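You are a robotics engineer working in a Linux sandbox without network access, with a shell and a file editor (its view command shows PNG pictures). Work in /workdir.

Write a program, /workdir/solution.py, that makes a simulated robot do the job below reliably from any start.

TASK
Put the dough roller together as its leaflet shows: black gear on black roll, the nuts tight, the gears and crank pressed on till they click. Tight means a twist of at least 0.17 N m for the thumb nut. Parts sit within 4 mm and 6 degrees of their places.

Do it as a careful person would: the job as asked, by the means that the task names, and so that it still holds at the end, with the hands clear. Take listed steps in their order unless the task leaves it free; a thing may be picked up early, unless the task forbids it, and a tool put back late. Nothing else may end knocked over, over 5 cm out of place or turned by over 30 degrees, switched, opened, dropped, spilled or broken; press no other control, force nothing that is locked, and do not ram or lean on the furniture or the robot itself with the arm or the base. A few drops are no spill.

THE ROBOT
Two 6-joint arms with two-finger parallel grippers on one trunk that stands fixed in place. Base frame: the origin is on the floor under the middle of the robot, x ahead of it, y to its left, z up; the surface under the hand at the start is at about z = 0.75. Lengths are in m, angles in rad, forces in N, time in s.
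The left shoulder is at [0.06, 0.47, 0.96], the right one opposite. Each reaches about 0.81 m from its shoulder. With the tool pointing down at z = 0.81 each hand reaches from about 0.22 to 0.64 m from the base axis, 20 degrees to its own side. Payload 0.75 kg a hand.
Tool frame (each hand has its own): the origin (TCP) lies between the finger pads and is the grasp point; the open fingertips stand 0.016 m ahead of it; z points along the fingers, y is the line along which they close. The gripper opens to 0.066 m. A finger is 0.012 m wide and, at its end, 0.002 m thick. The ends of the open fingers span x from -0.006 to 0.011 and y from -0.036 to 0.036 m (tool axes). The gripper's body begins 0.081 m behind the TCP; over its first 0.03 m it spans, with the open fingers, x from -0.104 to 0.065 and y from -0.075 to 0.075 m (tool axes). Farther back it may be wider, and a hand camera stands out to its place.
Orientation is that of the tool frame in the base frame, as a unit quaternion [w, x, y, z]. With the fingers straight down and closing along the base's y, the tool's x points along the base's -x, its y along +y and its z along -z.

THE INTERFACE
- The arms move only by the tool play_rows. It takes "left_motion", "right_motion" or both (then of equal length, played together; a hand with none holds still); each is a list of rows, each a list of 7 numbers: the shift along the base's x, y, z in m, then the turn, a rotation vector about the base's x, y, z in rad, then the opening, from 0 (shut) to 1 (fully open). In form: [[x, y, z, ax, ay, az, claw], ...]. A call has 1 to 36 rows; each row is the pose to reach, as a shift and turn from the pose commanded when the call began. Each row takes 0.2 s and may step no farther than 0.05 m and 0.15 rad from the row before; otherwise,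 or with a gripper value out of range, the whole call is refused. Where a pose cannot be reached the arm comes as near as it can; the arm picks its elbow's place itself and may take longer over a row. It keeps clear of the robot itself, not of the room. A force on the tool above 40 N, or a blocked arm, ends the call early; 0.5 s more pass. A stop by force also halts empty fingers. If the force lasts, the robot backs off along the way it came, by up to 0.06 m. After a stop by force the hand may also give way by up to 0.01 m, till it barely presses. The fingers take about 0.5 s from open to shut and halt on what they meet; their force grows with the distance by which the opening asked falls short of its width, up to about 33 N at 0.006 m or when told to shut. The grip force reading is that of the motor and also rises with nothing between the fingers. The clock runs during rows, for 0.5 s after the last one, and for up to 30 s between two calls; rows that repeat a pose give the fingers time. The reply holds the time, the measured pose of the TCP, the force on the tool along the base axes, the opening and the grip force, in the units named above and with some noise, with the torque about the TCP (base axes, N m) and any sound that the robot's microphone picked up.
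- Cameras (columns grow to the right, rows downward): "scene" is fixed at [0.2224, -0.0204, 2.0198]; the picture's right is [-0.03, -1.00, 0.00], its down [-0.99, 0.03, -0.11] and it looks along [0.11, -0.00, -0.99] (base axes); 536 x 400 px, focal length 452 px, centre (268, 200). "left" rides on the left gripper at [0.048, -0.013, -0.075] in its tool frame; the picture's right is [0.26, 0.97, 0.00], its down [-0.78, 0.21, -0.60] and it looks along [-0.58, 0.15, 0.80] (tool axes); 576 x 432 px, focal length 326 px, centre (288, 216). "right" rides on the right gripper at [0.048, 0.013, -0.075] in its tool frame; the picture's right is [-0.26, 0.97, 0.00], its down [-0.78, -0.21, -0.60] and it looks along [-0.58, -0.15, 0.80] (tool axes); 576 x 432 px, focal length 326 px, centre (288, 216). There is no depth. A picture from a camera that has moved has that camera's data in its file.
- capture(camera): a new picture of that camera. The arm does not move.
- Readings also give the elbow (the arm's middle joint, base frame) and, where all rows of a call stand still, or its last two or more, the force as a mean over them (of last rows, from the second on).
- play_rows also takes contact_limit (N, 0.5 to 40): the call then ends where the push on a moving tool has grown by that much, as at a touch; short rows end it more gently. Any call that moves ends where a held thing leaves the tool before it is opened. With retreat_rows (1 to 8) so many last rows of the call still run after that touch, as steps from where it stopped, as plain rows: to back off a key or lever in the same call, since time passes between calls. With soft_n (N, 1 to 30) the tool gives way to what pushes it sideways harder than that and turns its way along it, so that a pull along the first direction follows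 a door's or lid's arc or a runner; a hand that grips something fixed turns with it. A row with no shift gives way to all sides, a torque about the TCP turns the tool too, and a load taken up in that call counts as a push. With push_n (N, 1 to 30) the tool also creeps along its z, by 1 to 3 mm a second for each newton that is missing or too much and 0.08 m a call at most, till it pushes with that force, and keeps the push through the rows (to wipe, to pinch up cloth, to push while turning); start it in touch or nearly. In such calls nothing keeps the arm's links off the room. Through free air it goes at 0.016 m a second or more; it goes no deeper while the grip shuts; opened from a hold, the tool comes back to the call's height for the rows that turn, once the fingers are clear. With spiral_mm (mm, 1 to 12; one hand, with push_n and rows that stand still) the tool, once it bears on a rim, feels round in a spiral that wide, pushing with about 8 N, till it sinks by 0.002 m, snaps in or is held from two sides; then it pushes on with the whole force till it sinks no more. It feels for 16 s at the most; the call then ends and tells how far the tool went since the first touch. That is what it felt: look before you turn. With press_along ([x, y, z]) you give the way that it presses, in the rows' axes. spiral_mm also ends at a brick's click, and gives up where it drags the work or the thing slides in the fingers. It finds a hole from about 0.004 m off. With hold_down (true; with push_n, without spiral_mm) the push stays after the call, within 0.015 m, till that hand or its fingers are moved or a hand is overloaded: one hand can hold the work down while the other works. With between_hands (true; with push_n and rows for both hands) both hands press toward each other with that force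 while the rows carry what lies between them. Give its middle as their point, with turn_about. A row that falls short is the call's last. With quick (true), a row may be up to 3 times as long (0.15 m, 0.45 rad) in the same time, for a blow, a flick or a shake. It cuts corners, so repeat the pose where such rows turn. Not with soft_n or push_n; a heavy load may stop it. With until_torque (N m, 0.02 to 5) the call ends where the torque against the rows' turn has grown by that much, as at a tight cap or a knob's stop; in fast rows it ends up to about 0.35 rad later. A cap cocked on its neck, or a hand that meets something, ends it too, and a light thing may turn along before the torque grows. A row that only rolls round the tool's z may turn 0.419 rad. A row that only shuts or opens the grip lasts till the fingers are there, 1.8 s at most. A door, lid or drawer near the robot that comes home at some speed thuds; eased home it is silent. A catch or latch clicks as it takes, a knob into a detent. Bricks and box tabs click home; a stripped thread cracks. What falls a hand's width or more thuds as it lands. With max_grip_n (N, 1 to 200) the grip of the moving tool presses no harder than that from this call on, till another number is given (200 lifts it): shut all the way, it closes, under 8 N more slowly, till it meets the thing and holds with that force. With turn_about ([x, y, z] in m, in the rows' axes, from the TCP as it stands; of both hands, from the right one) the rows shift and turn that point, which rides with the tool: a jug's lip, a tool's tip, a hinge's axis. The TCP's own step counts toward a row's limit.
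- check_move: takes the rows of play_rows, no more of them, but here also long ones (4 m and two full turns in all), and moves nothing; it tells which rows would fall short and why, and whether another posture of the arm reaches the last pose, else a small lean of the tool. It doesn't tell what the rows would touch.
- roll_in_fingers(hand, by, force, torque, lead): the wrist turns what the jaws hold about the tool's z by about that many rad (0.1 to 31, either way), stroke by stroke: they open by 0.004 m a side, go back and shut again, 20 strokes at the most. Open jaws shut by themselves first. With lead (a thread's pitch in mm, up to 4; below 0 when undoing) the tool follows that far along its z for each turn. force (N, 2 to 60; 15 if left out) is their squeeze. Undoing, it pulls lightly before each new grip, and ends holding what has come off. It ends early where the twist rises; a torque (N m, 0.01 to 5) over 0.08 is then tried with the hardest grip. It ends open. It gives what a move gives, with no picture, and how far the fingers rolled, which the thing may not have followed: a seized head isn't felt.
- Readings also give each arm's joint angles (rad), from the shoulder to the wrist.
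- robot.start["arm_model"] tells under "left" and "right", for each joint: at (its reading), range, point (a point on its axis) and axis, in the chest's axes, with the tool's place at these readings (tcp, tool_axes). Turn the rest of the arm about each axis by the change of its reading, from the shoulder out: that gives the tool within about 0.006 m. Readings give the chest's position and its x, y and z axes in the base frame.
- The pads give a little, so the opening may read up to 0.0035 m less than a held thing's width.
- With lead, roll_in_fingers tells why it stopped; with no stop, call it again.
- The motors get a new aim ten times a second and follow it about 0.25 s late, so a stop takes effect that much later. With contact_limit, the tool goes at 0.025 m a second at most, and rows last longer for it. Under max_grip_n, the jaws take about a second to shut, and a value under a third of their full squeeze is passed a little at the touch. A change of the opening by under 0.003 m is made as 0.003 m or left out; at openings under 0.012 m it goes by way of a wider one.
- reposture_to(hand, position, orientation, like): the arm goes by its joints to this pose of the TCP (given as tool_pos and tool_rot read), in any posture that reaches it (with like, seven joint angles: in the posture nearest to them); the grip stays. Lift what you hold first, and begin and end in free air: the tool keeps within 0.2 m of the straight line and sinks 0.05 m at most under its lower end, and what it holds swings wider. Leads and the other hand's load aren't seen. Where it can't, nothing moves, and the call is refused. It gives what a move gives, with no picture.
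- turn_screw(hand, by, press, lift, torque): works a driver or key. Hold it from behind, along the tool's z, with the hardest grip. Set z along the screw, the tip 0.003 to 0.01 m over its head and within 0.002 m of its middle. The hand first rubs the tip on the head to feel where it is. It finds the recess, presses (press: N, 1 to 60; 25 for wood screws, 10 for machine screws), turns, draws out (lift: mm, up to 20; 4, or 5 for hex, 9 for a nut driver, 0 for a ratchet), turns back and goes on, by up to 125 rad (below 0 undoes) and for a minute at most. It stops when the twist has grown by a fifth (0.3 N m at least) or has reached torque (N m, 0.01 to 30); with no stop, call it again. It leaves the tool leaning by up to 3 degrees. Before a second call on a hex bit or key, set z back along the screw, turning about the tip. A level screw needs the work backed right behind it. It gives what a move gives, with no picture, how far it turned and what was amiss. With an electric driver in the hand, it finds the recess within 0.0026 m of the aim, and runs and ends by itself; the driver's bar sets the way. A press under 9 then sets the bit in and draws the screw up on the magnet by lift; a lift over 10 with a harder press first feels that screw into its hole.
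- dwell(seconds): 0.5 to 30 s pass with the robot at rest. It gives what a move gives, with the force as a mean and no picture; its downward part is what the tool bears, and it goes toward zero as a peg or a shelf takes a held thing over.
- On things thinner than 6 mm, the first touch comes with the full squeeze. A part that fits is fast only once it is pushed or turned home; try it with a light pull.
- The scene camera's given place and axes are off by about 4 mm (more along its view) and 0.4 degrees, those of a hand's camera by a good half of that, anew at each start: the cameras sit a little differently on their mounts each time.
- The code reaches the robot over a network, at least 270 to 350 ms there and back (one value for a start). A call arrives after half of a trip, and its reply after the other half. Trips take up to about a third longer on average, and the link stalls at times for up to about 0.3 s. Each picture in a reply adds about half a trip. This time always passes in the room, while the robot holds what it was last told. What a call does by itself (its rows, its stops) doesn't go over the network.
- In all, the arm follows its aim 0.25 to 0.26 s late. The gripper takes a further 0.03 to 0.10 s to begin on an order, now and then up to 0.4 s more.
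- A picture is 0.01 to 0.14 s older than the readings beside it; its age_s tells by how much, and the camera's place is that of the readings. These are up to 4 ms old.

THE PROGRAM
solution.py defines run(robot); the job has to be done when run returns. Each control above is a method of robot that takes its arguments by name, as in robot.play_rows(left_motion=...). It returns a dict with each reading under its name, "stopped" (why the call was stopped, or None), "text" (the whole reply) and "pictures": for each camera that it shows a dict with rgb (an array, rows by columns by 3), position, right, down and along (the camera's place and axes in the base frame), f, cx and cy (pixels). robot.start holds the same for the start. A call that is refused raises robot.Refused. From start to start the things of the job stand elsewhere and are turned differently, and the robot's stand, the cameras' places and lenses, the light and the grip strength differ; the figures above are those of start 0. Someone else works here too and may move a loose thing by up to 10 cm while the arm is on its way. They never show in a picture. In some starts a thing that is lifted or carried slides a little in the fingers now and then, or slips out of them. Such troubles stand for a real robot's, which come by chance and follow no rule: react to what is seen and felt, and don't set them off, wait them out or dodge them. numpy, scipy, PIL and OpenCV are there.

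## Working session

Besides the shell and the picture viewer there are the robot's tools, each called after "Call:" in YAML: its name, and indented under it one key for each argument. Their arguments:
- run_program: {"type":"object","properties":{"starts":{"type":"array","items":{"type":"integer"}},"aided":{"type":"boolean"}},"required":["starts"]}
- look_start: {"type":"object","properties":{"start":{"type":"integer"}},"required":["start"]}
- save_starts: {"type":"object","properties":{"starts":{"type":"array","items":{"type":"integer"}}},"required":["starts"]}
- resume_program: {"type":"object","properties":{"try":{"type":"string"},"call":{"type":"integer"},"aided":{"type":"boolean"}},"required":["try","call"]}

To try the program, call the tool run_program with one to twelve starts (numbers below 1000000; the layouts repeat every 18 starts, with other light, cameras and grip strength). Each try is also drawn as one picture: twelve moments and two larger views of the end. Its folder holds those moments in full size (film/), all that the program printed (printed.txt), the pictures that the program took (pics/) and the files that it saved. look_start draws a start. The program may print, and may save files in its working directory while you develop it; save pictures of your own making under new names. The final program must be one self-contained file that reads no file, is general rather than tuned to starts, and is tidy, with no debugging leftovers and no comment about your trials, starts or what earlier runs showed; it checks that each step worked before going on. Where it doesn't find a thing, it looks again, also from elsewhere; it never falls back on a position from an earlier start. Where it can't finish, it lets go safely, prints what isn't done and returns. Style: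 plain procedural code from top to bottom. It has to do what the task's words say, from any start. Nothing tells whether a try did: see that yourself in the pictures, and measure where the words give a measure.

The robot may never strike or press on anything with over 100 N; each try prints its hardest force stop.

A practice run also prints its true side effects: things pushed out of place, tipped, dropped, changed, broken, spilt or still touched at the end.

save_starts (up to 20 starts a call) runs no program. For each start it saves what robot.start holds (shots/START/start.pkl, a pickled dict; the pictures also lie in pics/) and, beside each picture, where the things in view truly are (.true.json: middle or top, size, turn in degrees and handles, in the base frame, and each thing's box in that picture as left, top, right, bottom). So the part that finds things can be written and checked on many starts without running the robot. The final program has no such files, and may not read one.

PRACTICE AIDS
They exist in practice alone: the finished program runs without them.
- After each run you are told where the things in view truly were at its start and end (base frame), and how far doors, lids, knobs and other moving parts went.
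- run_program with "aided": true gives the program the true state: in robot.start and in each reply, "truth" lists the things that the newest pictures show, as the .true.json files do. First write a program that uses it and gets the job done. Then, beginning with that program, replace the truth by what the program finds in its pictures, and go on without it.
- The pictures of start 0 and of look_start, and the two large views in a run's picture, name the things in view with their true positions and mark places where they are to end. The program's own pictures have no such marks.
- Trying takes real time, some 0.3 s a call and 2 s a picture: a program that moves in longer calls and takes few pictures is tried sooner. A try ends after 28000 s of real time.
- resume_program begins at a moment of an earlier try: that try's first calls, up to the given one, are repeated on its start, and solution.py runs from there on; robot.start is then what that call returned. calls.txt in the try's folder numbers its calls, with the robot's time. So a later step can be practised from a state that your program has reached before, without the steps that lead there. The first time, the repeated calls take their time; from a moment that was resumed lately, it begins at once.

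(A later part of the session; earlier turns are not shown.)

View /workdir/pics/m.png

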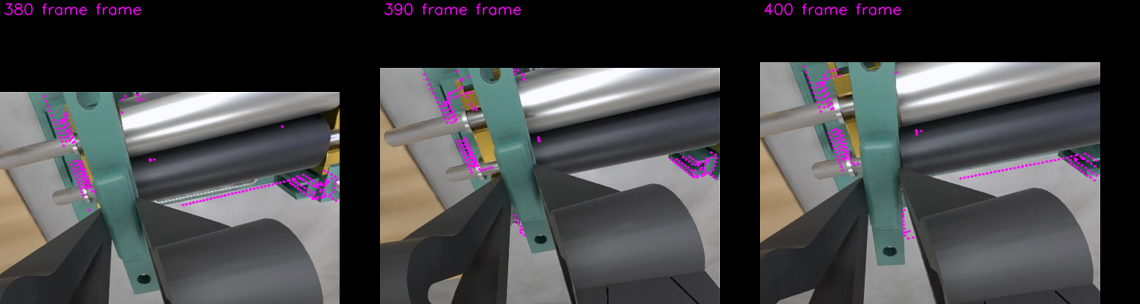

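```bash
cd /workdir && wc -l src/*.py && cat src/10_geom.py src/20_parts.py src/30_kinematics.py
```

```text
   174 src/10_geom.py
    96 src/20_parts.py
   119 src/30_kinematics.py
   336 src/40_vision.py
    79 src/45_calibration.py
   235 src/50_finding.py
   134 src/55_clearance.py
   212 src/60_moving.py
   180 src/65_survey.py
    84 src/70_grasps.py
   166 src/72_planning.py
   220 src/75_handling.py
   252 src/80_fitting.py
   140 src/85_frame.py
   142 src/90_job.py
  2569 total
import numpy as np
import cv2
from scipy.spatial import cKDTree
from scipy.spatial.transform import Rotation

MM = 0.001
EX, EY, EZ = np.eye(3)


# ---------------------------------------------------------------- poses (4 x 4 matrices)

def turn(vector):
    return cv2.Rodrigues(np.array(vector, float))[0]


def turn_vector(R):
    return Rotation.from_matrix(R).as_rotvec()


def pose(p=(0, 0, 0), R=np.eye(3)):
    T = np.eye(4)
    T[:3, :3], T[:3, 3] = R, p
    return T


def inv(T):
    return pose(-T[:3, :3].T @ T[:3, 3], T[:3, :3].T)


def apply(T, points):
    return np.asarray(points) @ T[:3, :3].T + T[:3, 3]


def shifted(T, shift):
    return pose(T[:3, 3] + shift, T[:3, :3])


def nudged(T, step, about=None):
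    """T shifted by step[:3] and turned by step[3:] (base axes) about a point, by default its origin."""
    about = T[:3, 3] if about is None else about
    R = turn(step[3:])
    return pose(about + step[:3] + R @ (T[:3, 3] - about), R @ T[:3, :3])


def difference(A, B):
    """The step that nudges B into A."""
    return np.r_[A[:3, 3] - B[:3, 3], turn_vector(A[:3, :3] @ B[:3, :3].T)]


def norm(v):
    return np.linalg.norm(v, axis=-1)


def unit(v):
    v = np.asarray(v, float)
    return v / np.maximum(norm(v), 1e-12)[..., None]


# ---------------------------------------------------------------- shapes: unions of convex solids, drawn in mm

def prism(axis, outline, start, end, end_outline=None):
    """A convex outline, given in the two other coordinates, drawn out along an axis."""
    ends = (outline, start), (outline if end_outline is None else end_outline, end)
    return np.array([np.insert(np.array(o, float), axis, level, axis=1) for o, level in ends]) * MM


def box(x0, x1, y0, y1, z0, z1):
    return prism(2, [(x0, y0), (x1, y0), (x1, y1), (x0, y1)], z0, z1)


def circle(radius, centre=(0, 0), sides=24):
    a = (np.arange(sides) + 0.5) * 2 * np.pi / sides
    return np.c_[np.cos(a), np.sin(a)] * radius * (1 + (np.pi / sides) ** 2 / 3) + centre


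def rod(axis, radius, start, end, centre=(0, 0), end_radius=None, sides=24):
    return prism(axis, circle(radius, centre, sides), start, end, circle(end_radius or radius, centre, sides))


def mirrored(solids, *axes):
    for axis in axes:
        solids = solids + [s * (1 - 2 * np.eye(3)[axis]) for s in solids]
    return solids


def faces_of(solid):
    """Outward planes (normal, offset) of a solid: its sides, then its two ends."""
    A, B = solid
    normals = np.cross(np.roll(A, -1, 0) - A + np.roll(B, -1, 0) - B, B - A)
    ends = [np.cross(E - E.mean(0), np.roll(E, -1, 0) - E.mean(0)).sum(0) for E in solid]
    normals, points = unit(np.vstack([normals * 1e6, np.array(ends) * 1e6])), np.vstack([A, A[0], B[0]])
    normals *= np.sign(np.sum(normals * (points - solid.mean((0, 1))), 1))[:, None]
    return np.c_[normals, np.sum(normals * points, 1)]


def depth_outside(shape, points):
    """About how far points (in the shape's own axes) lie outside it; negative inside."""
    heights = points @ shape['planes'][:, :3].T - shape['planes'][:, 3]
    return np.maximum.reduceat(heights, shape['starts'], axis=1).min(1)


def make_shape(solids, spacing, holes=(), colours='steel'):
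    """Planes, visible edge samples and surface samples of a union of solids.

    holes are (axis, radius, level, centre, facing): round openings that only show as outlines."""
    faces = [faces_of(s) for s in solids]
    colours = [colours] * len(solids) if isinstance(colours, str) else colours
    shape = dict(solids=solids, planes=np.vstack(faces), starts=np.cumsum([0] + [len(f) for f in faces[:-1]]))
    edges, skin = [], []
    for index, (solid, planes) in enumerate(zip(solids, faces)):
        n, corners = solid.shape[1], solid.reshape(-1, 3)
        for i in range(n):
            j = (i + 1) % n
            for a, b, f, g in ((i, j, i, n), (n + i, n + j, i, n + 1), (j, n + j, i, j)):
                length = norm(corners[b] - corners[a]) / (spacing * MM)
                count = int(length + (i * 0.618) % 1)
                for t in (np.arange(count) + 0.5) / max(count, 1):
                    edges.append(np.r_[corners[a] + t * (corners[b] - corners[a]), unit(corners[b] - corners[a]),
                                       planes[f, :3], planes[g, :3], index, a, b, t])
            skin += [np.r_[p, planes[i, :3], index] for p in spread(corners[[i, j, n + j, n + i]], spacing)]
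        for end in (0, 1):
            skin += [np.r_[p, planes[n + end, :3], index] for p in spread(solid[end], spacing)]
    edges, skin = np.array(edges), np.array(skin)
    u = edges[:, 6:9]
    v = np.cross(edges[:, 3:6], u)
    around = [edges[:, :3] + 0.3 * MM * (np.cos(a) * u + np.sin(a) * v) for a in (np.arange(24) + 0.3) * np.pi / 12]
    filled = np.sum([depth_outside(shape, p) < 0 for p in around], 0)
    smooth = np.sum(edges[:, 6:9] * edges[:, 9:12], 1) > 0.85
    keep = np.where(smooth, filled <= 12, (filled != 12) & (filled < 23))
    edges = np.c_[edges, np.where(smooth, 0, np.where(filled < 12, 1, 2))][keep]
    for axis, radius, level, centre, facing in holes:
        rim = rod(axis, radius, level, level, centre, sides=max(10, int(9 * radius / spacing)))[0]
        for p, t in zip(rim, unit(np.roll(rim, -1, 0) - np.roll(rim, 1, 0))):
            edges = np.vstack([edges, np.r_[p, t, np.tile(np.eye(3)[axis] * facing, 2), -1, 0, 0, 0, 1]])
    skin = skin[depth_outside(shape, skin[:, :3] + 0.2 * MM * skin[:, 3:6]) > 0]
    corners = np.vstack([s.reshape(-1, 3) for s in solids])
    shape.update(edge=edges[:, :3], tangent=edges[:, 3:6], sides=edges[:, 6:12].reshape(-1, 2, 3), kind=edges[:, 16],
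                 source=edges[:, 12:16], skin=skin[:, :3], normal=skin[:, 3:6], corners=corners,
                 colour=np.array(colours)[skin[:, 6].astype(int)], middle=(corners.min(0) + corners.max(0)) / 2)
    shape['radius'] = norm(corners - shape['middle']).max()
    return shape


def spread(polygon, spacing):
    """Evenly spread points in a convex polygon."""
    a, b, c = polygon[0], polygon[1:-1], polygon[2:]
    areas = np.cumsum(norm(np.cross(b - a, c - a))) / 2
    count = int(areas[-1] / (1.5 * spacing * MM) ** 2 + (polygon.sum() * 7919) % 1)
    k = np.arange(count) + 0.5
    share = k / max(count, 1) * areas[-1]
    which = np.searchsorted(areas, share)
    before = np.r_[0, areas][which]
    r, s = np.sqrt((k * 0.618034) % 1)[:, None], ((share - before) / (areas[which] - before + 1e-15))[:, None]
    return a + r * ((1 - s) * b[which] + s * c[which] - a)


def hidden(shape, points, eye):
    """Whether the shape stands between each point and the eye (all in the shape's own axes)."""
    normals = shape['planes'][:, :3].T.astype(np.float32)
    rays = (eye - points).astype(np.float32) @ normals
    room = shape['planes'][:, 3].astype(np.float32) - 0.2 * MM - points.astype(np.float32) @ normals
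    t = room / np.where(np.abs(rays) < 1e-9, 1e-9, rays)
    enter = np.maximum.reduceat(np.where(rays < -1e-9, t, 0), shape['starts'], axis=1)
    leave = np.minimum.reduceat(np.where(rays >= -1e-9, t, 1), shape['starts'], axis=1)
    return (np.maximum(enter, 0) < np.minimum(leave, 1)).any(1)


def visible_edges(shape, eye):
    """Indices of the edge samples seen from the eye, and which of them lie on an outline."""
    facing = np.einsum('nkj,nj->nk', shape['sides'], unit(eye - shape['edge'])) > 0
    outline = (facing[:, 0] != facing[:, 1]) & (shape['kind'] < 2)
    index = np.flatnonzero(outline | ((shape['kind'] > 0) & facing.any(1)))
    index = index[~hidden(shape, shape['edge'][index], eye)]
    return index, outline[index]


# ---------------------------------------------------------------- what the things look like
# All parts are drawn in the frame's axes: x along the rolls toward the gears, y toward the idler roll, z up.

TABLE_Z = 0.75
BOARD_Z = 0.758
KINDS = {}
TABLE = dict(near=0.2, right=-0.56, depth=0.8, length=1.2)


def define(name, solids, colours, spacing, holes=(), rests=(EZ,), tilts=(), yaw_step=10, round_about=None, twofold=False):
    """rests: which way is up when the thing lies still; tilts: by how many degrees it may lean from there."""
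    KINDS[name] = dict(make_shape(solids, spacing, holes, colours), name=name, rests=unit(rests), tilts=tilts,
                       yaw_step=yaw_step, round_about=round_about, twofold=twofold, probes={},
                       tint=colours if isinstance(colours, str) else colours[0])


def define_frame():
    teal = [box(-125, 125, -75, 75, 0.5, 11.5), box(116.2, 119.3, -30, 30, 12, 18),
            prism(0, [(-35, 12), (35, 12), (35, 19), (32.4, 26), (-32.4, 26), (-35, 19)], 86.7, 111)]
    teal += mirrored([box(62.2, 78, -55, 55, 12, 66), box(49, 52.6, -50, 50, 12, 16)], 0)
    teal += mirrored([box(-40, 40, 63.4, 67, 12, 15), box(-108, -78, 34, 39, 12, 24)], 1)
    teal += mirrored([prism(0, [(30.2, 66), (55, 66), (55, 92), (31.9, 92), (30.2, 90.3)], 62.2, 78),
                      box(56, 62.2, 40.2, 52.1, 56.4, 86), box(49.3, 56, 43.7, 48.5, 56.4, 60.5),
                      prism(0, [(40.2, 56.4), (43.7, 56.4), (43.7, 85), (41.7, 88), (40.2, 88)], 49.3, 56),
                      prism(0, [(52.1, 56.4), (48.5, 56.4), (48.5, 85), (50.6, 88), (52.1, 88)], 49.3, 56)], 0, 1)
    studs = mirrored([rod(2, 3, 92, 113.7, (70.1, 44.1), sides=12)], 0, 1)
    define('frame', teal + studs, ['teal'] * len(teal) + ['steel'] * 4, 3.5, yaw_step=4)


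def define_parts():
    def ring(inset):
        return np.array([(1, -1), (1, 1), (-1, 1), (-1, -1)]) * (47 - inset, 62 - inset)
    walls = [prism(2, np.vstack([ring(3.8)[[k - 1, k]], ring(4.6)[[k, k - 1]]]), 1, 17, np.vstack([ring(0.8)[[k - 1, k]], ring(1.6)[[k, k - 1]]]))
             for k in range(4)]
    rims = mirrored([rod(0, 1, -45, 45, (61, 17), sides=12)], 1) + mirrored([rod(1, 1, -60, 60, (46, 17), sides=12)], 0)
    define('tray', [prism(2, ring(3.8), 0, 1)] + walls + rims, 'steel', 3, tilts=(8, 16), yaw_step=6, twofold=True)

    lugs = [prism(0, [(-10.1, 13), (10.1, 13), (10.1, 24.7), (8.8, 26), (-8.8, 26), (-10.1, 24.7)], -11.5, 11.5)]
    lugs += mirrored([prism(0, [(21, 13), (29.6, 13), (29.6, 26), (22.3, 26), (21, 24.7)], -11.5, 11.5)], 1)
    define('block', [box(-11.5, 11.5, -29.6, 29.6, 0, 13)] + lugs + mirrored([box(8.6, 11.5, 29.6, 35, 0, 26)], 0, 1),
           'yellow', 1.5, rests=(EZ, EX, -EZ), tilts=(13, 26), twofold=True)

    for name, colour, end in (('drive roll', 'steel', 137.5), ('idler roll', 'black', 109.5)):
        define(name, [rod(0, 15, -56, 56), rod(0, 5, -81.7, end - 1.3), rod(0, 7.3, 84.5, 87), rod(0, 5, end - 1.3, end, end_radius=3.7),
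                      rod(0, 5, -81.7, -83, end_radius=3.7)], [colour] + ['steel'] * 4, 2.5, tilts=(8,), yaw_step=4, round_about=EX)

    define('bar', [box(-8, 8, -55, 55, 0, 8), box(-6, 6, -20, 20, 8, 20)], 'teal', 1.5, rests=(EZ, EX, -EZ), tilts=(10, 20),
           holes=[(2, 3.5, z, (0, y), facing) for y in (-44.1, 44.1) for z, facing in ((0, -1), (8, 1))], yaw_step=7.5, twofold=True)

    define('nut', [rod(2, 11.9, 5, 17, sides=8), rod(2, 8, 0, 5)], 'black', 1, holes=[(2, 3.3, 17, (0, 0), 1), (2, 3.3, 0, (0, 0), -1)],
           rests=(EZ, EX, -EZ), tilts=(20, 40), yaw_step=15, round_about=EZ)

    for colour, radius in (('white', 17.45), ('black', 17.2)):
        define(colour + ' gear', [rod(0, radius, 0, 12), rod(0, radius - 6.95, 12, 24.2)], colour, 1.2, rests=(EZ, EX, -EX), tilts=(20,),
               holes=[(0, 5.2, 24.2, (0, 0), 1), (0, 5.2, 0, (0, 0), -1)], round_about=EX)

    cover = [box(-15.7, 15.7, -39, 39, 94, 96.5), box(-9, 11, -5.7, 5.7, 96.5, 113), box(13.2, 15.7, -36.5, -23.3, 0, 94),
             box(13.2, 15.7, -8.2, 36.5, 0, 94), box(13.2, 15.7, -23.3, -8.2, 79.5, 94)]
    define('cover', cover + mirrored([box(-15.7, 15.7, 36.5, 39, 0, 94)], 1), 'red', 2.5, rests=(EZ, EX, -EX, EY, -EY), tilts=(12,))

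    define('crank', [rod(0, 9.6, 10.5, 54, (0, -52)), rod(0, 9.9, 0, 20.5), box(5, 9.5, -7, 7, -58, 0)], ['black', 'steel', 'steel'], 1.5,
           holes=[(0, 5.2, 20.5, (0, 0), 1), (0, 5.2, 0, (0, 0), -1)], rests=(EY, -EY), tilts=(12, 24))

    plate = [box(-55, 55, -1.9, 1.9, 0, 28.6)]
    define('guard', plate + [box(-50, 50, -1.9, 1.9, 28.6, 52), box(-50, 50, -1.9, 26, 52, 56)], 'yellow', 2.5,
           rests=((0, -52, 24), EY, -EZ, EZ), tilts=(12, 24))

    slope = [(-25.2, 42.7), (31.3, 72.2)]
    rails = mirrored([prism(0, slope + [(31.3, 86.4), (-25.2, 56.9)], 50.2, 52.7)], 0)
    define('chute', plate + [box(-50, 50, -1.8, 1.8, 28.6, 56.5), prism(0, slope + [(31.3, 75.2), (-25.2, 45.7)], -50.2, 50.2)] + rails,
           'steel', 2.5, rests=((0, -72.2, 29.5), (0, 42.7, 23.4), (0, 29.5, -56.5), EZ), tilts=(12, 24))


def define_surroundings():
    racks = [box(x - 9, x + 9, y0, y1, 8, 31.6) for x in (-46.3, 45.7) for y0, y1 in ((10.7, 32.7), (37.7, 117.7), (122.7, 145.2))]
    racks += [box(x - 5.1, x + 5.1, y0, y1, 8, top) for x in (-97.2, 44.5) for y0, y1, top in
              ((-144.3, -131.5, 33.6), (-131.5, -119.7, 23.5), (-119.7, -69.5, 33.6), (-69.5, -57.7, 23.5), (-57.7, -44.9, 33.6))]
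    define('rack board', [box(-118.6, 118.6, -159, 159, 0, 8)] + racks, 'wood', 4, yaw_step=2)
    cradles = [box(x, x + 12, y, y + 4, 8, 20) for x in (69, 129) for y in (-27, 13)]
    define('gear board', [box(-169.2, 169.2, -164.1, 164.1, 0, 8)] + cradles, 'wood', 5, yaw_step=2)
    define('leaflet', [prism(0, [(0, 0), (175, 0), (151, 264.5)], -211.7, 211.7)], 'white', 8, yaw_step=2)


def define_fingers():
    def section(x0, x1, y0, y1):
        return [(x0, y0), (x1, y0), (x1, y1), (x0, y1)]
    tip, waist, root = section(-1.7, 8.1, 0, 1.64), section(-20.9, 16.9, 5.4, 24.3), section(-32, 28, 6, 30)
    define('finger', [prism(2, waist, -30, 16.6, tip), prism(2, root, -58, -30, waist)], 'black', 1.5)


define_frame()
define_parts()
define_surroundings()
define_fingers()


# ---------------------------------------------------------------- the arms' geometry

LOW = np.array([-3.054, -1.815, 0.196, -3.054, -1.832, -3.054])
HIGH = np.array([3.054, 1.2217, 3.106, 3.054, 2.199, 3.054])
LINKS = np.array([[0, 0, 0], [0.0595, 0, 0.3], [0, 0, 0.2], [0, 0, 0.1], [0, 0, 0.1048], [0, 0, 0.095]])
# Spread of what is calibrated: joint offsets, bending under load, play in the gears, and the tool's seat.
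CALIBRATION_SPREAD = np.r_[[0.03] * 6, 0.003, 0.003, 0.005, 0.02, 0.02, 0.02, [0.005] * 6, [0.0007] * 3, [0.004] * 3]
ARMS = {}


def turns(axis, angles):
    """Turns about one of the coordinate axes, for an array of angles."""
    R = np.zeros(np.shape(angles) + (3, 3))
    i, j = (axis + 1) % 3, (axis + 2) % 3
    R[..., axis, axis] = 1
    R[..., i, i] = R[..., j, j] = np.cos(angles)
    R[..., j, i] = np.sin(angles)
    R[..., i, j] = -R[..., j, i]
    return R


def poses(p, R):
    T = np.zeros(np.broadcast_shapes(np.shape(p)[:-1], np.shape(R)[:-2]) + (4, 4))
    T[..., :3, :3], T[..., :3, 3], T[..., 3, 3] = R, p, 1
    return T


def chain(arm, q):
    """The flange pose and the joints' places and axes, for joint angles of any array shape."""
    p, R, places, axes = np.zeros(q.shape[:-1] + (3,)) + arm['shoulder'], np.eye(3), [], []
    for j, axis in enumerate((2, 1, 1, 2, 1, 2)):
        sign = arm['side'] if axis == 2 else 1
        R = R @ turns(axis, sign * q[..., j])
        places.append(p)
        axes.append(sign * R[..., axis])
        p = p + R @ LINKS[j]
    return poses(p, R), np.stack(places, -2), np.stack(axes, -2)


def gravity_load(arm, q):
    """The torque that the arm's weight puts on each joint."""
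    T, P, A = chain(arm, q)
    masses = ((0.8, 0.35 * P[..., 1, :] + 0.65 * P[..., 2, :]), (0.3, P[..., 2:4, :].mean(-2)), (0.4, P[..., 3:5, :].mean(-2)),
              (0.1, P[..., 4:6, :].mean(-2)), (0.6, T[..., :3, :] @ (-0.01, 0, -0.11, 1)))
    load = np.zeros(q.shape)
    for last, (mass, centre) in enumerate(masses, 1):
        load += (np.arange(6) <= last) * np.sum(A * np.cross(centre[..., None, :] - P, -9.81 * mass * EZ), -1)
    return load


def joint_error(arm, q):
    """True joint angles less their readings."""
    x, load = arm['calibration'], gravity_load(arm, q)
    return x[:6] + x[6:12] * load + x[12:18] * np.tanh(load / 0.05)


def tool_seat(arm):
    return pose(arm['calibration'][18:21], turn(arm['calibration'][21:]))


def tool_pose(arm, q):
    """Where the tool truly is at these joint readings."""
    return chain(arm, q + joint_error(arm, q))[0] @ tool_seat(arm)


def postures(arm, tools):
    """Joint readings for tool poses, with the wrist bent either way: (n, 2, 6); NaN where out of reach."""
    T = np.reshape(tools, (-1, 4, 4)) @ inv(tool_seat(arm))
    wrist = T[:, :3, 3] - 0.1998 * T[:, :3, 2] - arm['shoulder']
    upper, fore, kink = np.hypot(0.0595, 0.3), 0.3, np.arctan2(0.0595, 0.3)
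    cosine = (norm(wrist) ** 2 - upper ** 2 - fore ** 2) / (2 * upper * fore)
    bend = np.arccos(np.clip(cosine, -1, 1))
    yaw = np.arctan2(wrist[:, 1], wrist[:, 0])
    lift = np.arctan2(norm(wrist[:, :2]), wrist[:, 2]) - np.arctan2(fore * np.sin(bend), upper + fore * np.cos(bend)) - kink
    M = np.swapaxes(turns(2, yaw) @ turns(1, lift + bend + kink), 1, 2) @ T[:, :3, :3]
    s = arm['side']
    q = np.stack([np.c_[s * yaw, lift, bend + kink, s * np.arctan2(k * M[:, 1, 2], k * M[:, 0, 2]),
                        k * np.arccos(np.clip(M[:, 2, 2], -1, 1)), s * np.arctan2(k * M[:, 2, 1], -k * M[:, 2, 0])] for k in (1, -1)], 1)
    q = q - joint_error(arm, q - joint_error(arm, q))
    q[(cosine > 0.995)[:, None] | np.any((q < LOW + 0.05) | (q > HIGH - (0.05, 0.012, 0.05, 0.05, 0.05, 0.05)), -1)] = np.nan
    return q


def jacobian(arm, q, point):
    """How a point that rides on the tool shifts and turns with each joint."""
    _, P, A = chain(arm, q)
    return np.c_[np.cross(A, point - P), A].T


def joints_at(arm, q, flange, spreads):
    """Joint readings, which come rounded, sharpened by the reading of the flange's pose."""
    T = chain(arm, q)[0]
    J = jacobian(arm, q, T[:3, 3]) / spreads[1:, None]
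    return q + np.linalg.solve(J.T @ J + np.eye(6) / spreads[0] ** 2, J.T @ (difference(flange, T) / spreads[1:]))


def camera_as_given(picture):
    u, _, v = np.linalg.svd(np.array([picture['right'], picture['down'], picture['along']]).T)
    return pose(picture['position'], u @ v)


def take_readings(reply):
    for hand, arm in ARMS.items():
        w, x, y, z = reply[hand + '_tool_rot']
        flange = pose(reply[hand + '_tool_pos'], Rotation.from_quat([x, y, z, w]).as_matrix())
        q = np.delete(reply[hand + '_joint angles'], 2)
        arm.update(q=joints_at(arm, q, flange, np.array([5e-4] + [5e-5] * 3 + [1e-3] * 3)), width=reply[hand + '_gripper_width'])


def set_up_arms(start):
    for hand, s in (('left', -1), ('right', 1)):
        u, _, v = np.linalg.svd([[-0.2565 * s, -0.7754, -0.577], [0.9665, -0.2055 * s, -0.1533 * s], [0, -0.597, 0.8022]])
        ARMS[hand] = dict(hand=hand, side=s, shoulder=np.array([0.06, -0.47 * s, 0.96]), calibration=np.zeros(24),
                          mount=pose((0.0476, 0.0128 * s, -0.0745), u @ v), held=None, aim=None, claw=1.0, trim=np.zeros((2, 6)))
    take_readings(start)
    for hand, arm in ARMS.items():
        arm['given mount'] = inv(chain(arm, arm['q'])[0]) @ camera_as_given(start['pictures'][hand])
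```

```bash
cd /workdir && cat src/40_vision.py src/45_calibration.py
```

```text
# ---------------------------------------------------------------- pictures

THINGS = []
CASTS = {}
SCENE_CALIBRATION = np.zeros(6)
DIRECTIONS = unit([(np.cos(2.39996 * k) * np.sqrt(1 - z * z), np.sin(2.39996 * k) * np.sqrt(1 - z * z), z)
                   for k, z in enumerate(np.linspace(-0.995, 0.995, 200))])


def project(view, points):
    """Pixels and depths of points in the base frame."""
    P = (points - view['T'][:3, 3]) @ view['T'][:3, :3]
    return P[..., :2] / np.maximum(P[..., 2:], 1e-3) * view['f'] + view['centre'], P[..., 2]


def pixels(image, uv):
    uv = np.asarray(uv, np.float32)
    grid = uv if uv.ndim == 3 else uv[None]
    return cv2.remap(image, grid, None, cv2.INTER_LINEAR).reshape(uv.shape[:-1] + image.shape[2:])


def in_sight(view, points):
    """Whether points lie in the part of the picture that the robot itself leaves free."""
    uv, depth = project(view, points)
    ij = np.clip(uv + 0.5, 0, np.array(view['free'].shape[::-1]) - 1).astype(int)
    return (view['free'][ij[..., 1], ij[..., 0]] > 0) & (depth > 0.02)


def finger_poses(tool, width):
    """The second finger is the mirror image of the first."""
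    return [tool @ np.diag([1, s, 1, 1]) @ pose((0, width / 2, 0)) for s in (1, -1)]


def paint_over(view, image, points, margin):
    """Blanks the convex outline of some points."""
    uv, depth = project(view, points)
    if np.sum(depth > 0.004) > 2:
        hull = cv2.convexHull(np.clip(uv[depth > 0.004], -5000, 5000).round().astype(np.int32))
        cv2.fillConvexPoly(image, hull, 0)
        cv2.polylines(image, [hull], True, 0, 2 * margin + 1)


def place_view(view):
    """Works out the camera's true pose and which pixels the robot itself leaves free."""
    arm = view['arm']
    view['free'] = np.pad(np.full(view['size'] - 6, 255, np.uint8), 3)
    if arm:
        tool, finger = tool_pose(arm, view['joints'][arm['hand']]), KINDS['finger']
        view['T'] = tool @ arm['mount']
        for T in finger_poses(tool, view['width']):
            for solid in range(2):
                paint_over(view, view['free'], apply(T, finger['edge'][finger['source'][:, 0] == solid]), 3)
    else:
        view['T'] = nudged(view['given'], SCENE_CALIBRATION)
    for other in ARMS.values():
        if other is not arm:
            q = view['joints'][other['hand']]
            centres, radii = arm_balls(other, q + joint_error(other, q))
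            for (u, v), depth, radius in zip(*project(view, centres), radii[:-3] if other['held'] else radii):
                if depth > radius + 0.02 and abs(u) + abs(v) < 5000:
                    cv2.circle(view['free'], (int(u), int(v)), int(1.1 * view['f'] * radius / depth), 0, -1)


def make_view(camera, picture):
    """A picture with its colour cast taken out, and where it was taken from."""
    arm = ARMS.get(camera)
    view = dict(arm=arm, f=picture['f'], centre=np.array([picture['cx'], picture['cy']]) - 0.5, given=camera_as_given(picture),
                size=np.array(picture['rgb'].shape[:2]), spread=(1.5 * MM, 0.0015), blur=1.0)
    if arm:
        arm['q'] = joints_at(arm, arm['q'], view['given'] @ inv(arm['given mount']), np.array([3e-3] + [5e-5] * 3 + [2e-4] * 3))
        view.update(width=arm['width'], spread=(0.7 * MM, 0.003))
    view['joints'] = {hand: ARMS[hand]['q'] for hand in ARMS}
    place_view(view)
    rgb = picture['rgb'].astype(np.float32) + 8
    logs = np.log(cv2.blur(rgb, (4, 4))[::4, ::4][view['free'][::4, ::4] > 0])
    tints, cast = logs - logs.mean(1, keepdims=True), CASTS.get(camera, np.zeros(3))
    for window in (0.12, 0.07) if camera in CASTS else (0.25, 0.12, 0.07):
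        grey = (norm(tints - cast) < window) & (logs.mean(1) > 4.2)
        cast = np.median(tints[grey], 0) if grey.sum() > 200 else cast
    CASTS.setdefault(camera, cast)
    view['image'] = np.clip(cv2.GaussianBlur(np.sqrt(rgb / np.exp(cast)) * 15, (0, 0), 0.7) + 0.5, 0, 255).astype(np.uint8)
    view['level'] = np.exp(np.percentile(logs.mean(1), 65))
    return view


def arm_balls(arm, q):
    """Balls that roughly fill the arm and its gripper."""
    T, P, _ = chain(arm, q)
    shares = np.linspace(0, 1, 7)[:, None]
    links = [P[..., None, a, :] * (1 - shares) + P[..., None, b, :] * shares for a, b in ((1, 2), (2, 4))]
    hand = np.array([(0, 0, -0.15, 1), (0, 0.045, -0.09, 1), (0, -0.045, -0.09, 1), (0.04, 0, -0.09, 1), (-0.065, 0, -0.125, 1),
                     (0, 0.03, -0.04, 1), (0, -0.03, -0.04, 1), (0, 0, -0.01, 1)])
    return np.concatenate(links + [hand @ np.swapaxes(T[..., :3, :], -1, -2)], -2), np.r_[[0.055] * 7, [0.045] * 12, [0.04] * 3]


def colour_share(view, samples, colour):
    """How far (0 to 1) samples of the picture show this colour."""
    def ramp(x, none, full):
        return np.clip((x - none) / (full - none), 0, 1)

    def hue_near(middle, width):
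        return ramp(np.abs((hue - middle + 180) % 360 - 180), 1.4 * width, 0.7 * width)
    rgb = np.maximum((samples.astype(np.float32).reshape(-1, 1, 3) / 15) ** 2 - 5, 1) / np.float32(view['level'])
    hue, saturation, value = np.moveaxis(cv2.cvtColor(rgb, cv2.COLOR_RGB2HSV).reshape(samples.shape), -1, 0)
    if colour == 'teal':
        return hue_near(168, 25) * ramp(saturation, 0.1, 0.25)
    if colour == 'red':
        return hue_near(2, 14) * ramp(saturation, 0.35, 0.5)
    if colour == 'yellow':
        return hue_near(44, 14) * ramp(saturation, 0.55, 0.72)
    if colour == 'wood':
        return hue_near(33, 14) * ramp(saturation, 0.15, 0.3) * ramp(saturation, 0.75, 0.6)
    if colour == 'black':
        return ramp(value, 0.7, 0.4) * ramp(saturation, 0.45, 0.3)
    if colour == 'white':
        return ramp(value, 0.7, 1.05) * ramp(saturation, 0.3, 0.18)
    return ramp(saturation, 0.3, 0.15)


def edge_strength(slope):
    return slope ** 2 / (slope ** 2 + 2.5 ** 2)


def unblocked(view, points, others):
    """Whether the camera has a free sight of each point, past the robot and past other things."""
    free, eye = in_sight(view, points), view['T'][:3, 3]
    for thing in others:
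        back, shape = inv(thing['T']), thing['shape']
        rays, towards = unit(points - eye), apply(thing['T'], shape['middle']) - eye
        near = free & (norm(np.cross(rays, towards)) < shape['radius'])
        if near.any():
            free[near] = ~hidden(shape, apply(back, points[near]), apply(back, eye))
    return free


# ---------------------------------------------------------------- searching a picture for a shape

def evenly(index, count):
    return index[np.linspace(0, len(index) - 1, count).astype(int)] if len(index) else np.zeros(count, int)


def colour_probes(shape, eye, edges, margin):
    """Points that should show the shape's main colour, and points just beside its outline that should not."""
    skin = np.flatnonzero((shape['colour'] == shape['tint']) & (np.sum(shape['normal'] * unit(eye - shape['skin']), 1) > 0.25))
    skin = shape['skin'][evenly(skin, 120)]
    edges = evenly(edges, 80)
    across = unit(np.cross(shape['tangent'][edges], eye - shape['edge'][edges])) * margin
    beside = np.vstack([shape['edge'][edges] + across, shape['edge'][edges] - across])
    far = beside + unit(beside - eye) * 2 * shape['radius']
    return skin[evenly(np.flatnonzero(~hidden(shape, skin, eye)), 40)], beside[evenly(np.flatnonzero(~hidden(shape, far, eye)), 30)]


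def probes(shape, direction):
    """What to look for from one of the set directions: 90 edge points, their ways, 40 points inside and 30 outside."""
    if direction not in shape['probes']:
        eye = shape['middle'] + DIRECTIONS[direction] * max(0.3, 3 * shape['radius'])
        index, outline = visible_edges(shape, eye)
        ways = unit(np.cross(shape['tangent'][index], DIRECTIONS[direction]))
        shares = np.cumsum((1 + outline) * norm(np.cross(shape['tangent'][index], DIRECTIONS[direction]))
                           / np.sqrt(np.sum(np.abs(ways @ ways.T) > 0.85, 1) + 5))
        edges = index[np.searchsorted(shares, (np.arange(90) + 0.5) / 90 * shares[-1])]
        inside, outside = colour_probes(shape, eye, index[outline], max(3 * MM, 0.12 * shape['radius']))
        shape['probes'][direction] = np.vstack([shape['edge'][edges], inside, outside,
                                                shape['edge'][edges] + MM * shape['tangent'][edges]]).astype(np.float32)
    return shape['probes'][direction]


def evidence_maps(view, near, size, colour):
    """The picture as the virtual camera near sees it: eight maps of edges by their direction, and one of the colour."""
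    grid = np.stack(np.meshgrid(np.arange(size), np.arange(size)), -1)
    rays = np.dstack([(grid - near['centre']) / near['f'], np.ones((size, size))])
    uv = project(view, apply(near['T'], rays))[0]
    shrink = view['f'] / near['f']
    image = pixels(cv2.GaussianBlur(view['image'], (0, 0), 0.3 * shrink) if shrink > 1.5 else view['image'], uv).astype(np.float32)
    free = cv2.erode(pixels(view['free'], uv), np.ones((3, 3))) > 200
    dx, dy = cv2.Sobel(image, -1, 1, 0) / 8, cv2.Sobel(image, -1, 0, 1) / 8
    xx, xy, yy = (dx * dx).mean(2), (dx * dy).mean(2), (dy * dy).mean(2)
    strength, angle = edge_strength(np.sqrt(np.hypot(xx - yy, 2 * xy))) * free, np.arctan2(2 * xy, xx - yy)
    maps = []
    for k in range(8):
        edges = cv2.GaussianBlur(cv2.dilate(strength * np.maximum(-np.cos(angle - k * np.pi / 4), 0) ** 2, np.ones((2, 2)), anchor=(0, 0)), (0, 0), 0.9)
        edges = cv2.blur(edges, (2, 2))
        maps.append(edges - 0.7 * cv2.blur(edges, (15, 15)) + 0.1 * ~free)
    maps.append(np.where(free, cv2.GaussianBlur(colour_share(view, image, colour), (0, 0), 0.8), 0.5))
    return np.array(maps, np.float32)


def scan(view, shape, guesses, reach, count):
    """The best of many guessed poses, each tried at all shifts across the line of sight up to reach: [(score, pose)]."""
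    eye = view['T'][:3, 3]
    middles = guesses[:, :3, :] @ np.r_[shape['middle'], 1]
    along, distance = unit(middles.mean(0) - eye), norm(middles - eye).min()
    across = unit(np.cross(view['T'][:3, 1], along))
    pixel = max(distance / view['f'], shape['radius'] / (28 if shape['radius'] < 0.1 else 60))
    shift = int(reach / pixel) + 1
    half = int(1.3 * shape['radius'] / pixel) + 4
    near = dict(T=pose(eye, np.c_[across, np.cross(along, across), along]), f=distance / pixel, centre=np.full(2, half + shift))
    maps = evidence_maps(view, near, 2 * (half + shift) + 1, shape['tint'])
    windows = np.lib.stride_tricks.sliding_window_view(maps, (2 * shift + 1,) * 2, (1, 2))
    weight = 0.3 if shape['tint'] in ('steel', 'white') else 0.6
    weights = np.r_[[1 / 90] * 90, [weight / 40] * 40, [-weight / 30] * 30].astype(np.float32)
    directions = np.argmax(np.einsum('nji,nj->ni', guesses[:, :3, :3], eye - middles) @ DIRECTIONS.T, 1)
    found = []
    for direction in np.unique(directions):
        batch = guesses[directions == direction]
        uv = project(near, probes(shape, direction) @ np.swapaxes(batch[:, :3, :3], 1, 2) + batch[:, None, :3, 3])[0]
        ways = uv[:, 160:] - uv[:, :90]
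        channels = np.c_[np.round(np.arctan2(ways[..., 1], ways[..., 0]) / (np.pi / 8)).astype(int) % 8, np.full((len(batch), 70), 8)]
        corners = np.clip(np.round(uv[:, :160]).astype(int) - shift, 0, 2 * half)
        for T, channel, corner in zip(batch, channels, corners):
            scores = weights @ windows[channel, corner[:, 1], corner[:, 0]].reshape(160, -1)
            found.append((scores.max(), T, np.array(divmod(scores.argmax(), 2 * shift + 1))[::-1] - shift))
    best = []
    for score, T, offset in sorted(found, key=lambda f: -f[0])[:40 * count]:
        T = nudged(T, np.r_[0, 0, 0, np.cross(along, unit(near['T'][:3, :3] @ np.r_[offset / near['f'], 1]))], eye)
        if len(best) < count and all(mismatch(shape, T, other) > 4 * pixel for _, other in best):
            best.append((score, T))
    return best


def aligned(shape, T, like):
    """Of the poses that look the same as T, the one nearest to like."""
    if shape['round_about'] is not None:
        a, b = like[:3, :3] @ shape['round_about'], T[:3, :3] @ shape['round_about']
        axis = np.cross(a, b)
        return pose(T[:3, 3], turn(unit(axis + 1e-9 * like[:3, 1]) * np.arctan2(norm(axis), a @ b)) @ like[:3, :3])
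    if shape['twofold'] and np.sum(T[:3, :2] * like[:3, :2]) < 0:
        return T @ np.diag([-1, -1, 1, 1])
    return T


def mismatch(shape, T, other):
    """How far the shape's corners lie apart between two poses, at the most."""
    return norm(apply(aligned(shape, T, other), shape['corners']) - apply(other, shape['corners'])).max()


# ---------------------------------------------------------------- fitting a shape's edges to pictures

def edges_in_view(view, shape, T, others):
    eye = apply(inv(T), view['T'][:3, 3])
    index, outline = visible_edges(shape, eye)
    keep = unblocked(view, apply(T, shape['edge'][index]), others)
    keep &= norm(np.cross(shape['tangent'][index], unit(eye - shape['edge'][index]))) > 0.25
    index, outline = index[keep], outline[keep]
    gap = np.median(norm(np.diff(project(view, apply(T, shape['edge'][index]))[0], axis=0))) if len(index) > 1 else 3
    pick = evenly(np.arange(len(index)), min(len(index), 500, int(len(index) * gap / 3) + 1)) if len(index) else []
    return index[pick], outline[pick]


def edge_matches(view, shape, T, index, outline, growth, reach):
    """For each edge sample: the three strongest edges across it (offset, weight), and how it moves with the pose and the outline's growth."""
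    points = apply(T, shape['edge'][index])
    uv, depth = project(view, points)
    along = unit(project(view, points + shape['tangent'][index] @ T[:3, :3].T * 1e-4)[0] - uv)
    across = along[:, ::-1] * (-1, 1)
    push = np.c_[across, -np.sum(across * (uv - view['centre']), 1) / view['f']] * (view['f'] / depth[:, None]) @ view['T'][:3, :3].T
    outward = outline * np.sign(np.sum(push * (shape['sides'][index].sum(1) @ T[:3, :3].T), 1))
    steps = np.arange(-reach - 1, reach + 1.1, 0.5)
    grid = uv[:, None] + across[:, None] * (steps + growth * outward[:, None])[..., None]
    profile = sum(pixels(view['image'], grid + k * along[:, None]).astype(np.float32) for k in (-1.5, 0, 1.5)) / 3
    slope = np.sqrt(np.mean((profile[:, 2:] - profile[:, :-2]) ** 2, 2)) * (pixels(view['free'], grid[:, 1:-1]) > 0)
    before, here, after = slope[:, :-2], slope[:, 1:-1], slope[:, 2:]
    weights = np.where((here > before) & (here >= after), edge_strength(here) * (0.3 + 0.7 * here / (here.max(1, keepdims=True) + 1e-6)), 0)
    offsets = steps[2:-2] + np.clip(0.25 * (before - after) / np.minimum(before - 2 * here + after, -1e-6), -0.5, 0.5)
    best = np.argsort(-weights, 1)[:, :3]
    return np.take_along_axis(offsets, best, 1), np.take_along_axis(weights, best, 1), np.c_[push, np.cross(points - T[:3, 3], push), outward]


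def lever(pivot, point):
    """Turns a nudge about the pivot into the same nudge about the point."""
    L = np.eye(6)
    L[:3, 3:] = np.cross(point - pivot, np.eye(3))
    return L


def camera_doubt(view, point, scale=1):
    """Covariance of a pose at this point that comes from the doubt about the camera's own pose."""
    L = lever(view['T'][:3, 3], point)
    return L @ np.diag(np.repeat(view['spread'], 3) ** 2) @ L.T * scale ** 2


def belief(spreads, R=np.eye(3)):
    """The information matrix of a pose with these spreads (three shifts, three turns) along the axes R."""
    A = np.kron(np.eye(2), R)
    return A @ np.diag(np.array(spreads, float) ** -2) @ A.T


def fit(views, shape, T, prior, reaches=(6, 4, 3, 2), others=(), doubt=1):
    """Refines a pose on the edges in some views. Each view may see it a little shifted, as its camera's pose is not exact,
    and with its outline a little grown or shrunk, as blur does that."""
    expected, n = T, len(views)
    seen, growths = [T] * n, np.zeros(n)
    links = [np.linalg.inv(camera_doubt(view, T[:3, 3], scale)) for view, scale in zip(views, np.ones(n) * doubt)]
    firmness = [(view['blur'] * max(0.35 * MM * view['f'] / norm(apply(T, shape['middle']) - view['T'][:3, 3]), 0.4)) ** -2 for view in views]
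    for step, reach in enumerate(reaches):
        if step % 2 == 0:
            samples = [edges_in_view(view, shape, S, others) for view, S in zip(views, seen)]
        matches = [edge_matches(view, shape, S, index, outline, growth, reach) if len(index) > 4 else None
                   for view, S, (index, outline), growth in zip(views, seen, samples, growths)]
        base, pull = np.zeros((n + 1, 7, n + 1, 7)), np.zeros((n + 1, 7))
        base[n, :6, n, :6], base[n, 6, n, 6], pull[n, :6] = prior + sum(links), 1, prior @ difference(expected, T)
        for k, link in enumerate(links):
            base[k, :6, k, :6], base[k, :6, n, :6], base[n, :6, k, :6], base[k, 6, k, 6] = link, -link, -link, firmness[k]
            pull[k] = np.r_[link @ difference(T, seen[k]), -firmness[k] * growths[k]]
            pull[n, :6] -= pull[k, :6]
        x = np.zeros((n + 1, 7))
        for width in np.maximum(reach * np.array([0.6, 0.45, 0.3, 0.25]), 0.7):
            H, g, informations = base.copy(), pull.copy(), np.zeros((n, 6, 6))
            for k, match in enumerate(matches):
                if match:
                    offsets, weights, J = match
                    shares = weights * np.exp(-0.5 * ((offsets - (J @ x[k])[:, None]) / width) ** 2)
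                    shares *= 0.4 / (shares.sum(1, keepdims=True) + 0.3)
                    own = J.T * shares.sum(1) @ J
                    H[k, :, k] += own
                    g[k] += J.T @ np.sum(shares * offsets, 1)
                    informations[k] = own[:6, :6] - np.outer(own[6, :6], own[6, :6]) / (own[6, 6] + firmness[k])
            x = np.linalg.solve(H.reshape(7 * n + 7, -1), g.ravel()).reshape(-1, 7)
        T, seen, growths = nudged(T, x[n, :6]), [nudged(S, move[:6]) for S, move in zip(seen, x)], growths + x[:n, 6]
    hits = [np.max(m[1] * np.exp(-0.5 * (m[0] - (m[2] @ move)[:, None]) ** 2), 1) if m else np.zeros(0) for m, move in zip(matches, x)]
    return dict(T=T, seen=seen, informations=informations, growths=growths, counts=np.array([len(h) for h in hits]),
                edges=np.array([h.mean() if len(h) else 0 for h in hits]))


def colour_fit(view, shape, T, others):
    """How much of the shape's colour lies inside its outline, and how much beside it."""
    eye = apply(inv(T), view['T'][:3, 3])
    index, outline = visible_edges(shape, eye)
    shares = []
    for points in colour_probes(shape, eye, index[outline], 3.5 * norm(eye) / view['f']):
        points = apply(T, points)
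        points = points[unblocked(view, points, others)]
        shares.append(colour_share(view, pixels(view['image'], project(view, points)[0]), shape['tint']).mean() if len(points) > 3 else 0.5)
    return shares


# ---------------------------------------------------------------- calibration

LYING_FLAT = [0.05, 0.05, 0.3 * MM, 0.0005, 0.0005, 0.3]


def find_mount(arm, views):
    """Finds where the camera sits on its gripper, from the outline of the fingers in the mean of some pictures."""
    tips = make_shape(mirrored([KINDS['finger']['solids'][0] + EY * views[0]['width'] / 2], 1), 1)
    image = np.mean([view['image'] for view in views], 0, np.float32)
    view = dict(views[0], image=image, T=arm['mount'], free=np.full(views[0]['size'], 255, np.uint8), spread=(1e-5, 1e-4), blur=0.01)
    view['free'][260:] = view['free'][:, :4] = view['free'][:, -4:] = 0
    index, outline = edges_in_view(view, tips, np.eye(4), ())
    index = index[outline & (tips['edge'][index, 2] > -0.028)]
    edge, eye = tips['edge'][index], arm['mount'][:3, 3]
    outward = unit(np.cross(tips['tangent'][index], eye - edge)) * 0.7 * MM
    outward *= np.sign(np.sum(outward * tips['sides'][index].sum(1), 1))[:, None]
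    shifts = (np.indices((13, 9, 13)).reshape(3, -1).T - (6, 4, 6)) * 1.2 * MM
    outside, inside = (pixels(image.mean(2), project(view, edge + s * outward + shifts[:, None])[0]) for s in (1, -1))
    contrast = np.mean(np.clip(outside - inside, -30, 30) * (inside > 0), 1)
    found = fit([view], tips, pose(shifts[contrast.argmax()]), belief([0.003] * 3 + [0.003] * 3), (6, 4, 3, 2))
    arm['mount'] = inv(found['T']) @ arm['mount']
    for view in views:
        place_view(view)


def sightings_of(thing, views, found, least=0.3):
    return [dict(thing=thing, view=view, in_camera=inv(view['T']) @ seen, information=information)
            for view, seen, information, edges, count in zip(views, found['seen'], found['informations'], found['edges'], found['counts'])
            if edges > least and count > 25]


def calibrate(sightings, views):
    """Adjusts both arms' errors, the scene camera and the landmarks' poses till all sightings agree."""
    landmarks = list({id(s['thing']): s['thing'] for s in sightings}.values())
    slots = {id(thing): 54 + 6 * k for k, thing in enumerate(landmarks)}
    for tolerance in (1e5, 1e3, 100, 20, 10, 10):
        spreads = np.r_[CALIBRATION_SPREAD, CALIBRATION_SPREAD, 0.004, 0.004, 0.008, [0.007] * 3, LYING_FLAT * len(landmarks)]
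        levels = [np.r_[0, 0, t['T'][2, 3] - TABLE_Z, np.cross(EZ, t['T'][:3, 2])] for t in landmarks]
        H = np.diag(spreads ** -2)
        g = -H @ np.concatenate([ARMS['left']['calibration'], ARMS['right']['calibration'], SCENE_CALIBRATION] + levels)
        for s in sightings:
            view, arm, J = s['view'], s['view']['arm'], np.zeros((6, len(g)))
            if arm:
                q = view['joints'][arm['hand']]
                tool, load = tool_pose(arm, q), gravity_load(arm, q)
                seen = tool @ arm['mount'] @ s['in_camera']
                by_joint, first = jacobian(arm, q + joint_error(arm, q), seen[:3, 3]), 12 + 12 * arm['side']
                J[:, first:first + 24] = np.c_[by_joint, by_joint * load, by_joint * np.tanh(load / 0.05),
                                               lever(tool[:3, 3], seen[:3, 3]) @ np.kron(np.eye(2), tool[:3, :3])]
            else:
                seen = nudged(view['given'], SCENE_CALIBRATION) @ s['in_camera']
                J[:, 48:54] = lever(view['T'][:3, 3], seen[:3, 3])
            J[:, slots[id(s['thing'])] + np.arange(6)] = -np.eye(6)
            gap = difference(s['thing']['T'], seen)
            W = s['information'] @ np.linalg.inv(np.eye(6) + camera_doubt(view, seen[:3, 3]) @ s['information'])
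            s['misfit'] = gap @ W @ gap
            W /= 1 + s['misfit'] / tolerance
            H += J.T @ W @ J
            g += J.T @ W @ gap
        x = np.linalg.solve(H, g)
        ARMS['left']['calibration'] += x[:24]
        ARMS['right']['calibration'] += x[24:48]
        SCENE_CALIBRATION[:] += x[48:54]
        for thing in landmarks:
            thing['T'] = nudged(thing['T'], x[slots[id(thing)]:][:6])
    for view in views:
        place_view(view)


def sight_frame(frame, view):
    """Finds the frame in a picture whose camera's pose is only roughly known."""
    eye, middle = view['T'][:3, 3], apply(frame['T'], frame['shape']['middle'])
    guesses = np.array([nudged(frame['T'], np.r_[(middle - eye) * farther, unit(middle - eye) * roll], middle)
                        for roll in np.linspace(-0.15, 0.15, 9) for farther in (-0.08, -0.04, 0, 0.04, 0.08)])
    fits = [fit([view], frame['shape'], T, belief([0.02] * 3 + [0.06] * 3), (9, 7, 5, 4, 3, 2))
            for _, T in scan(view, frame['shape'], guesses, 0.08, 3)]
    return sightings_of(frame, [view], max(fits, key=lambda found: found['edges'][0]))
```

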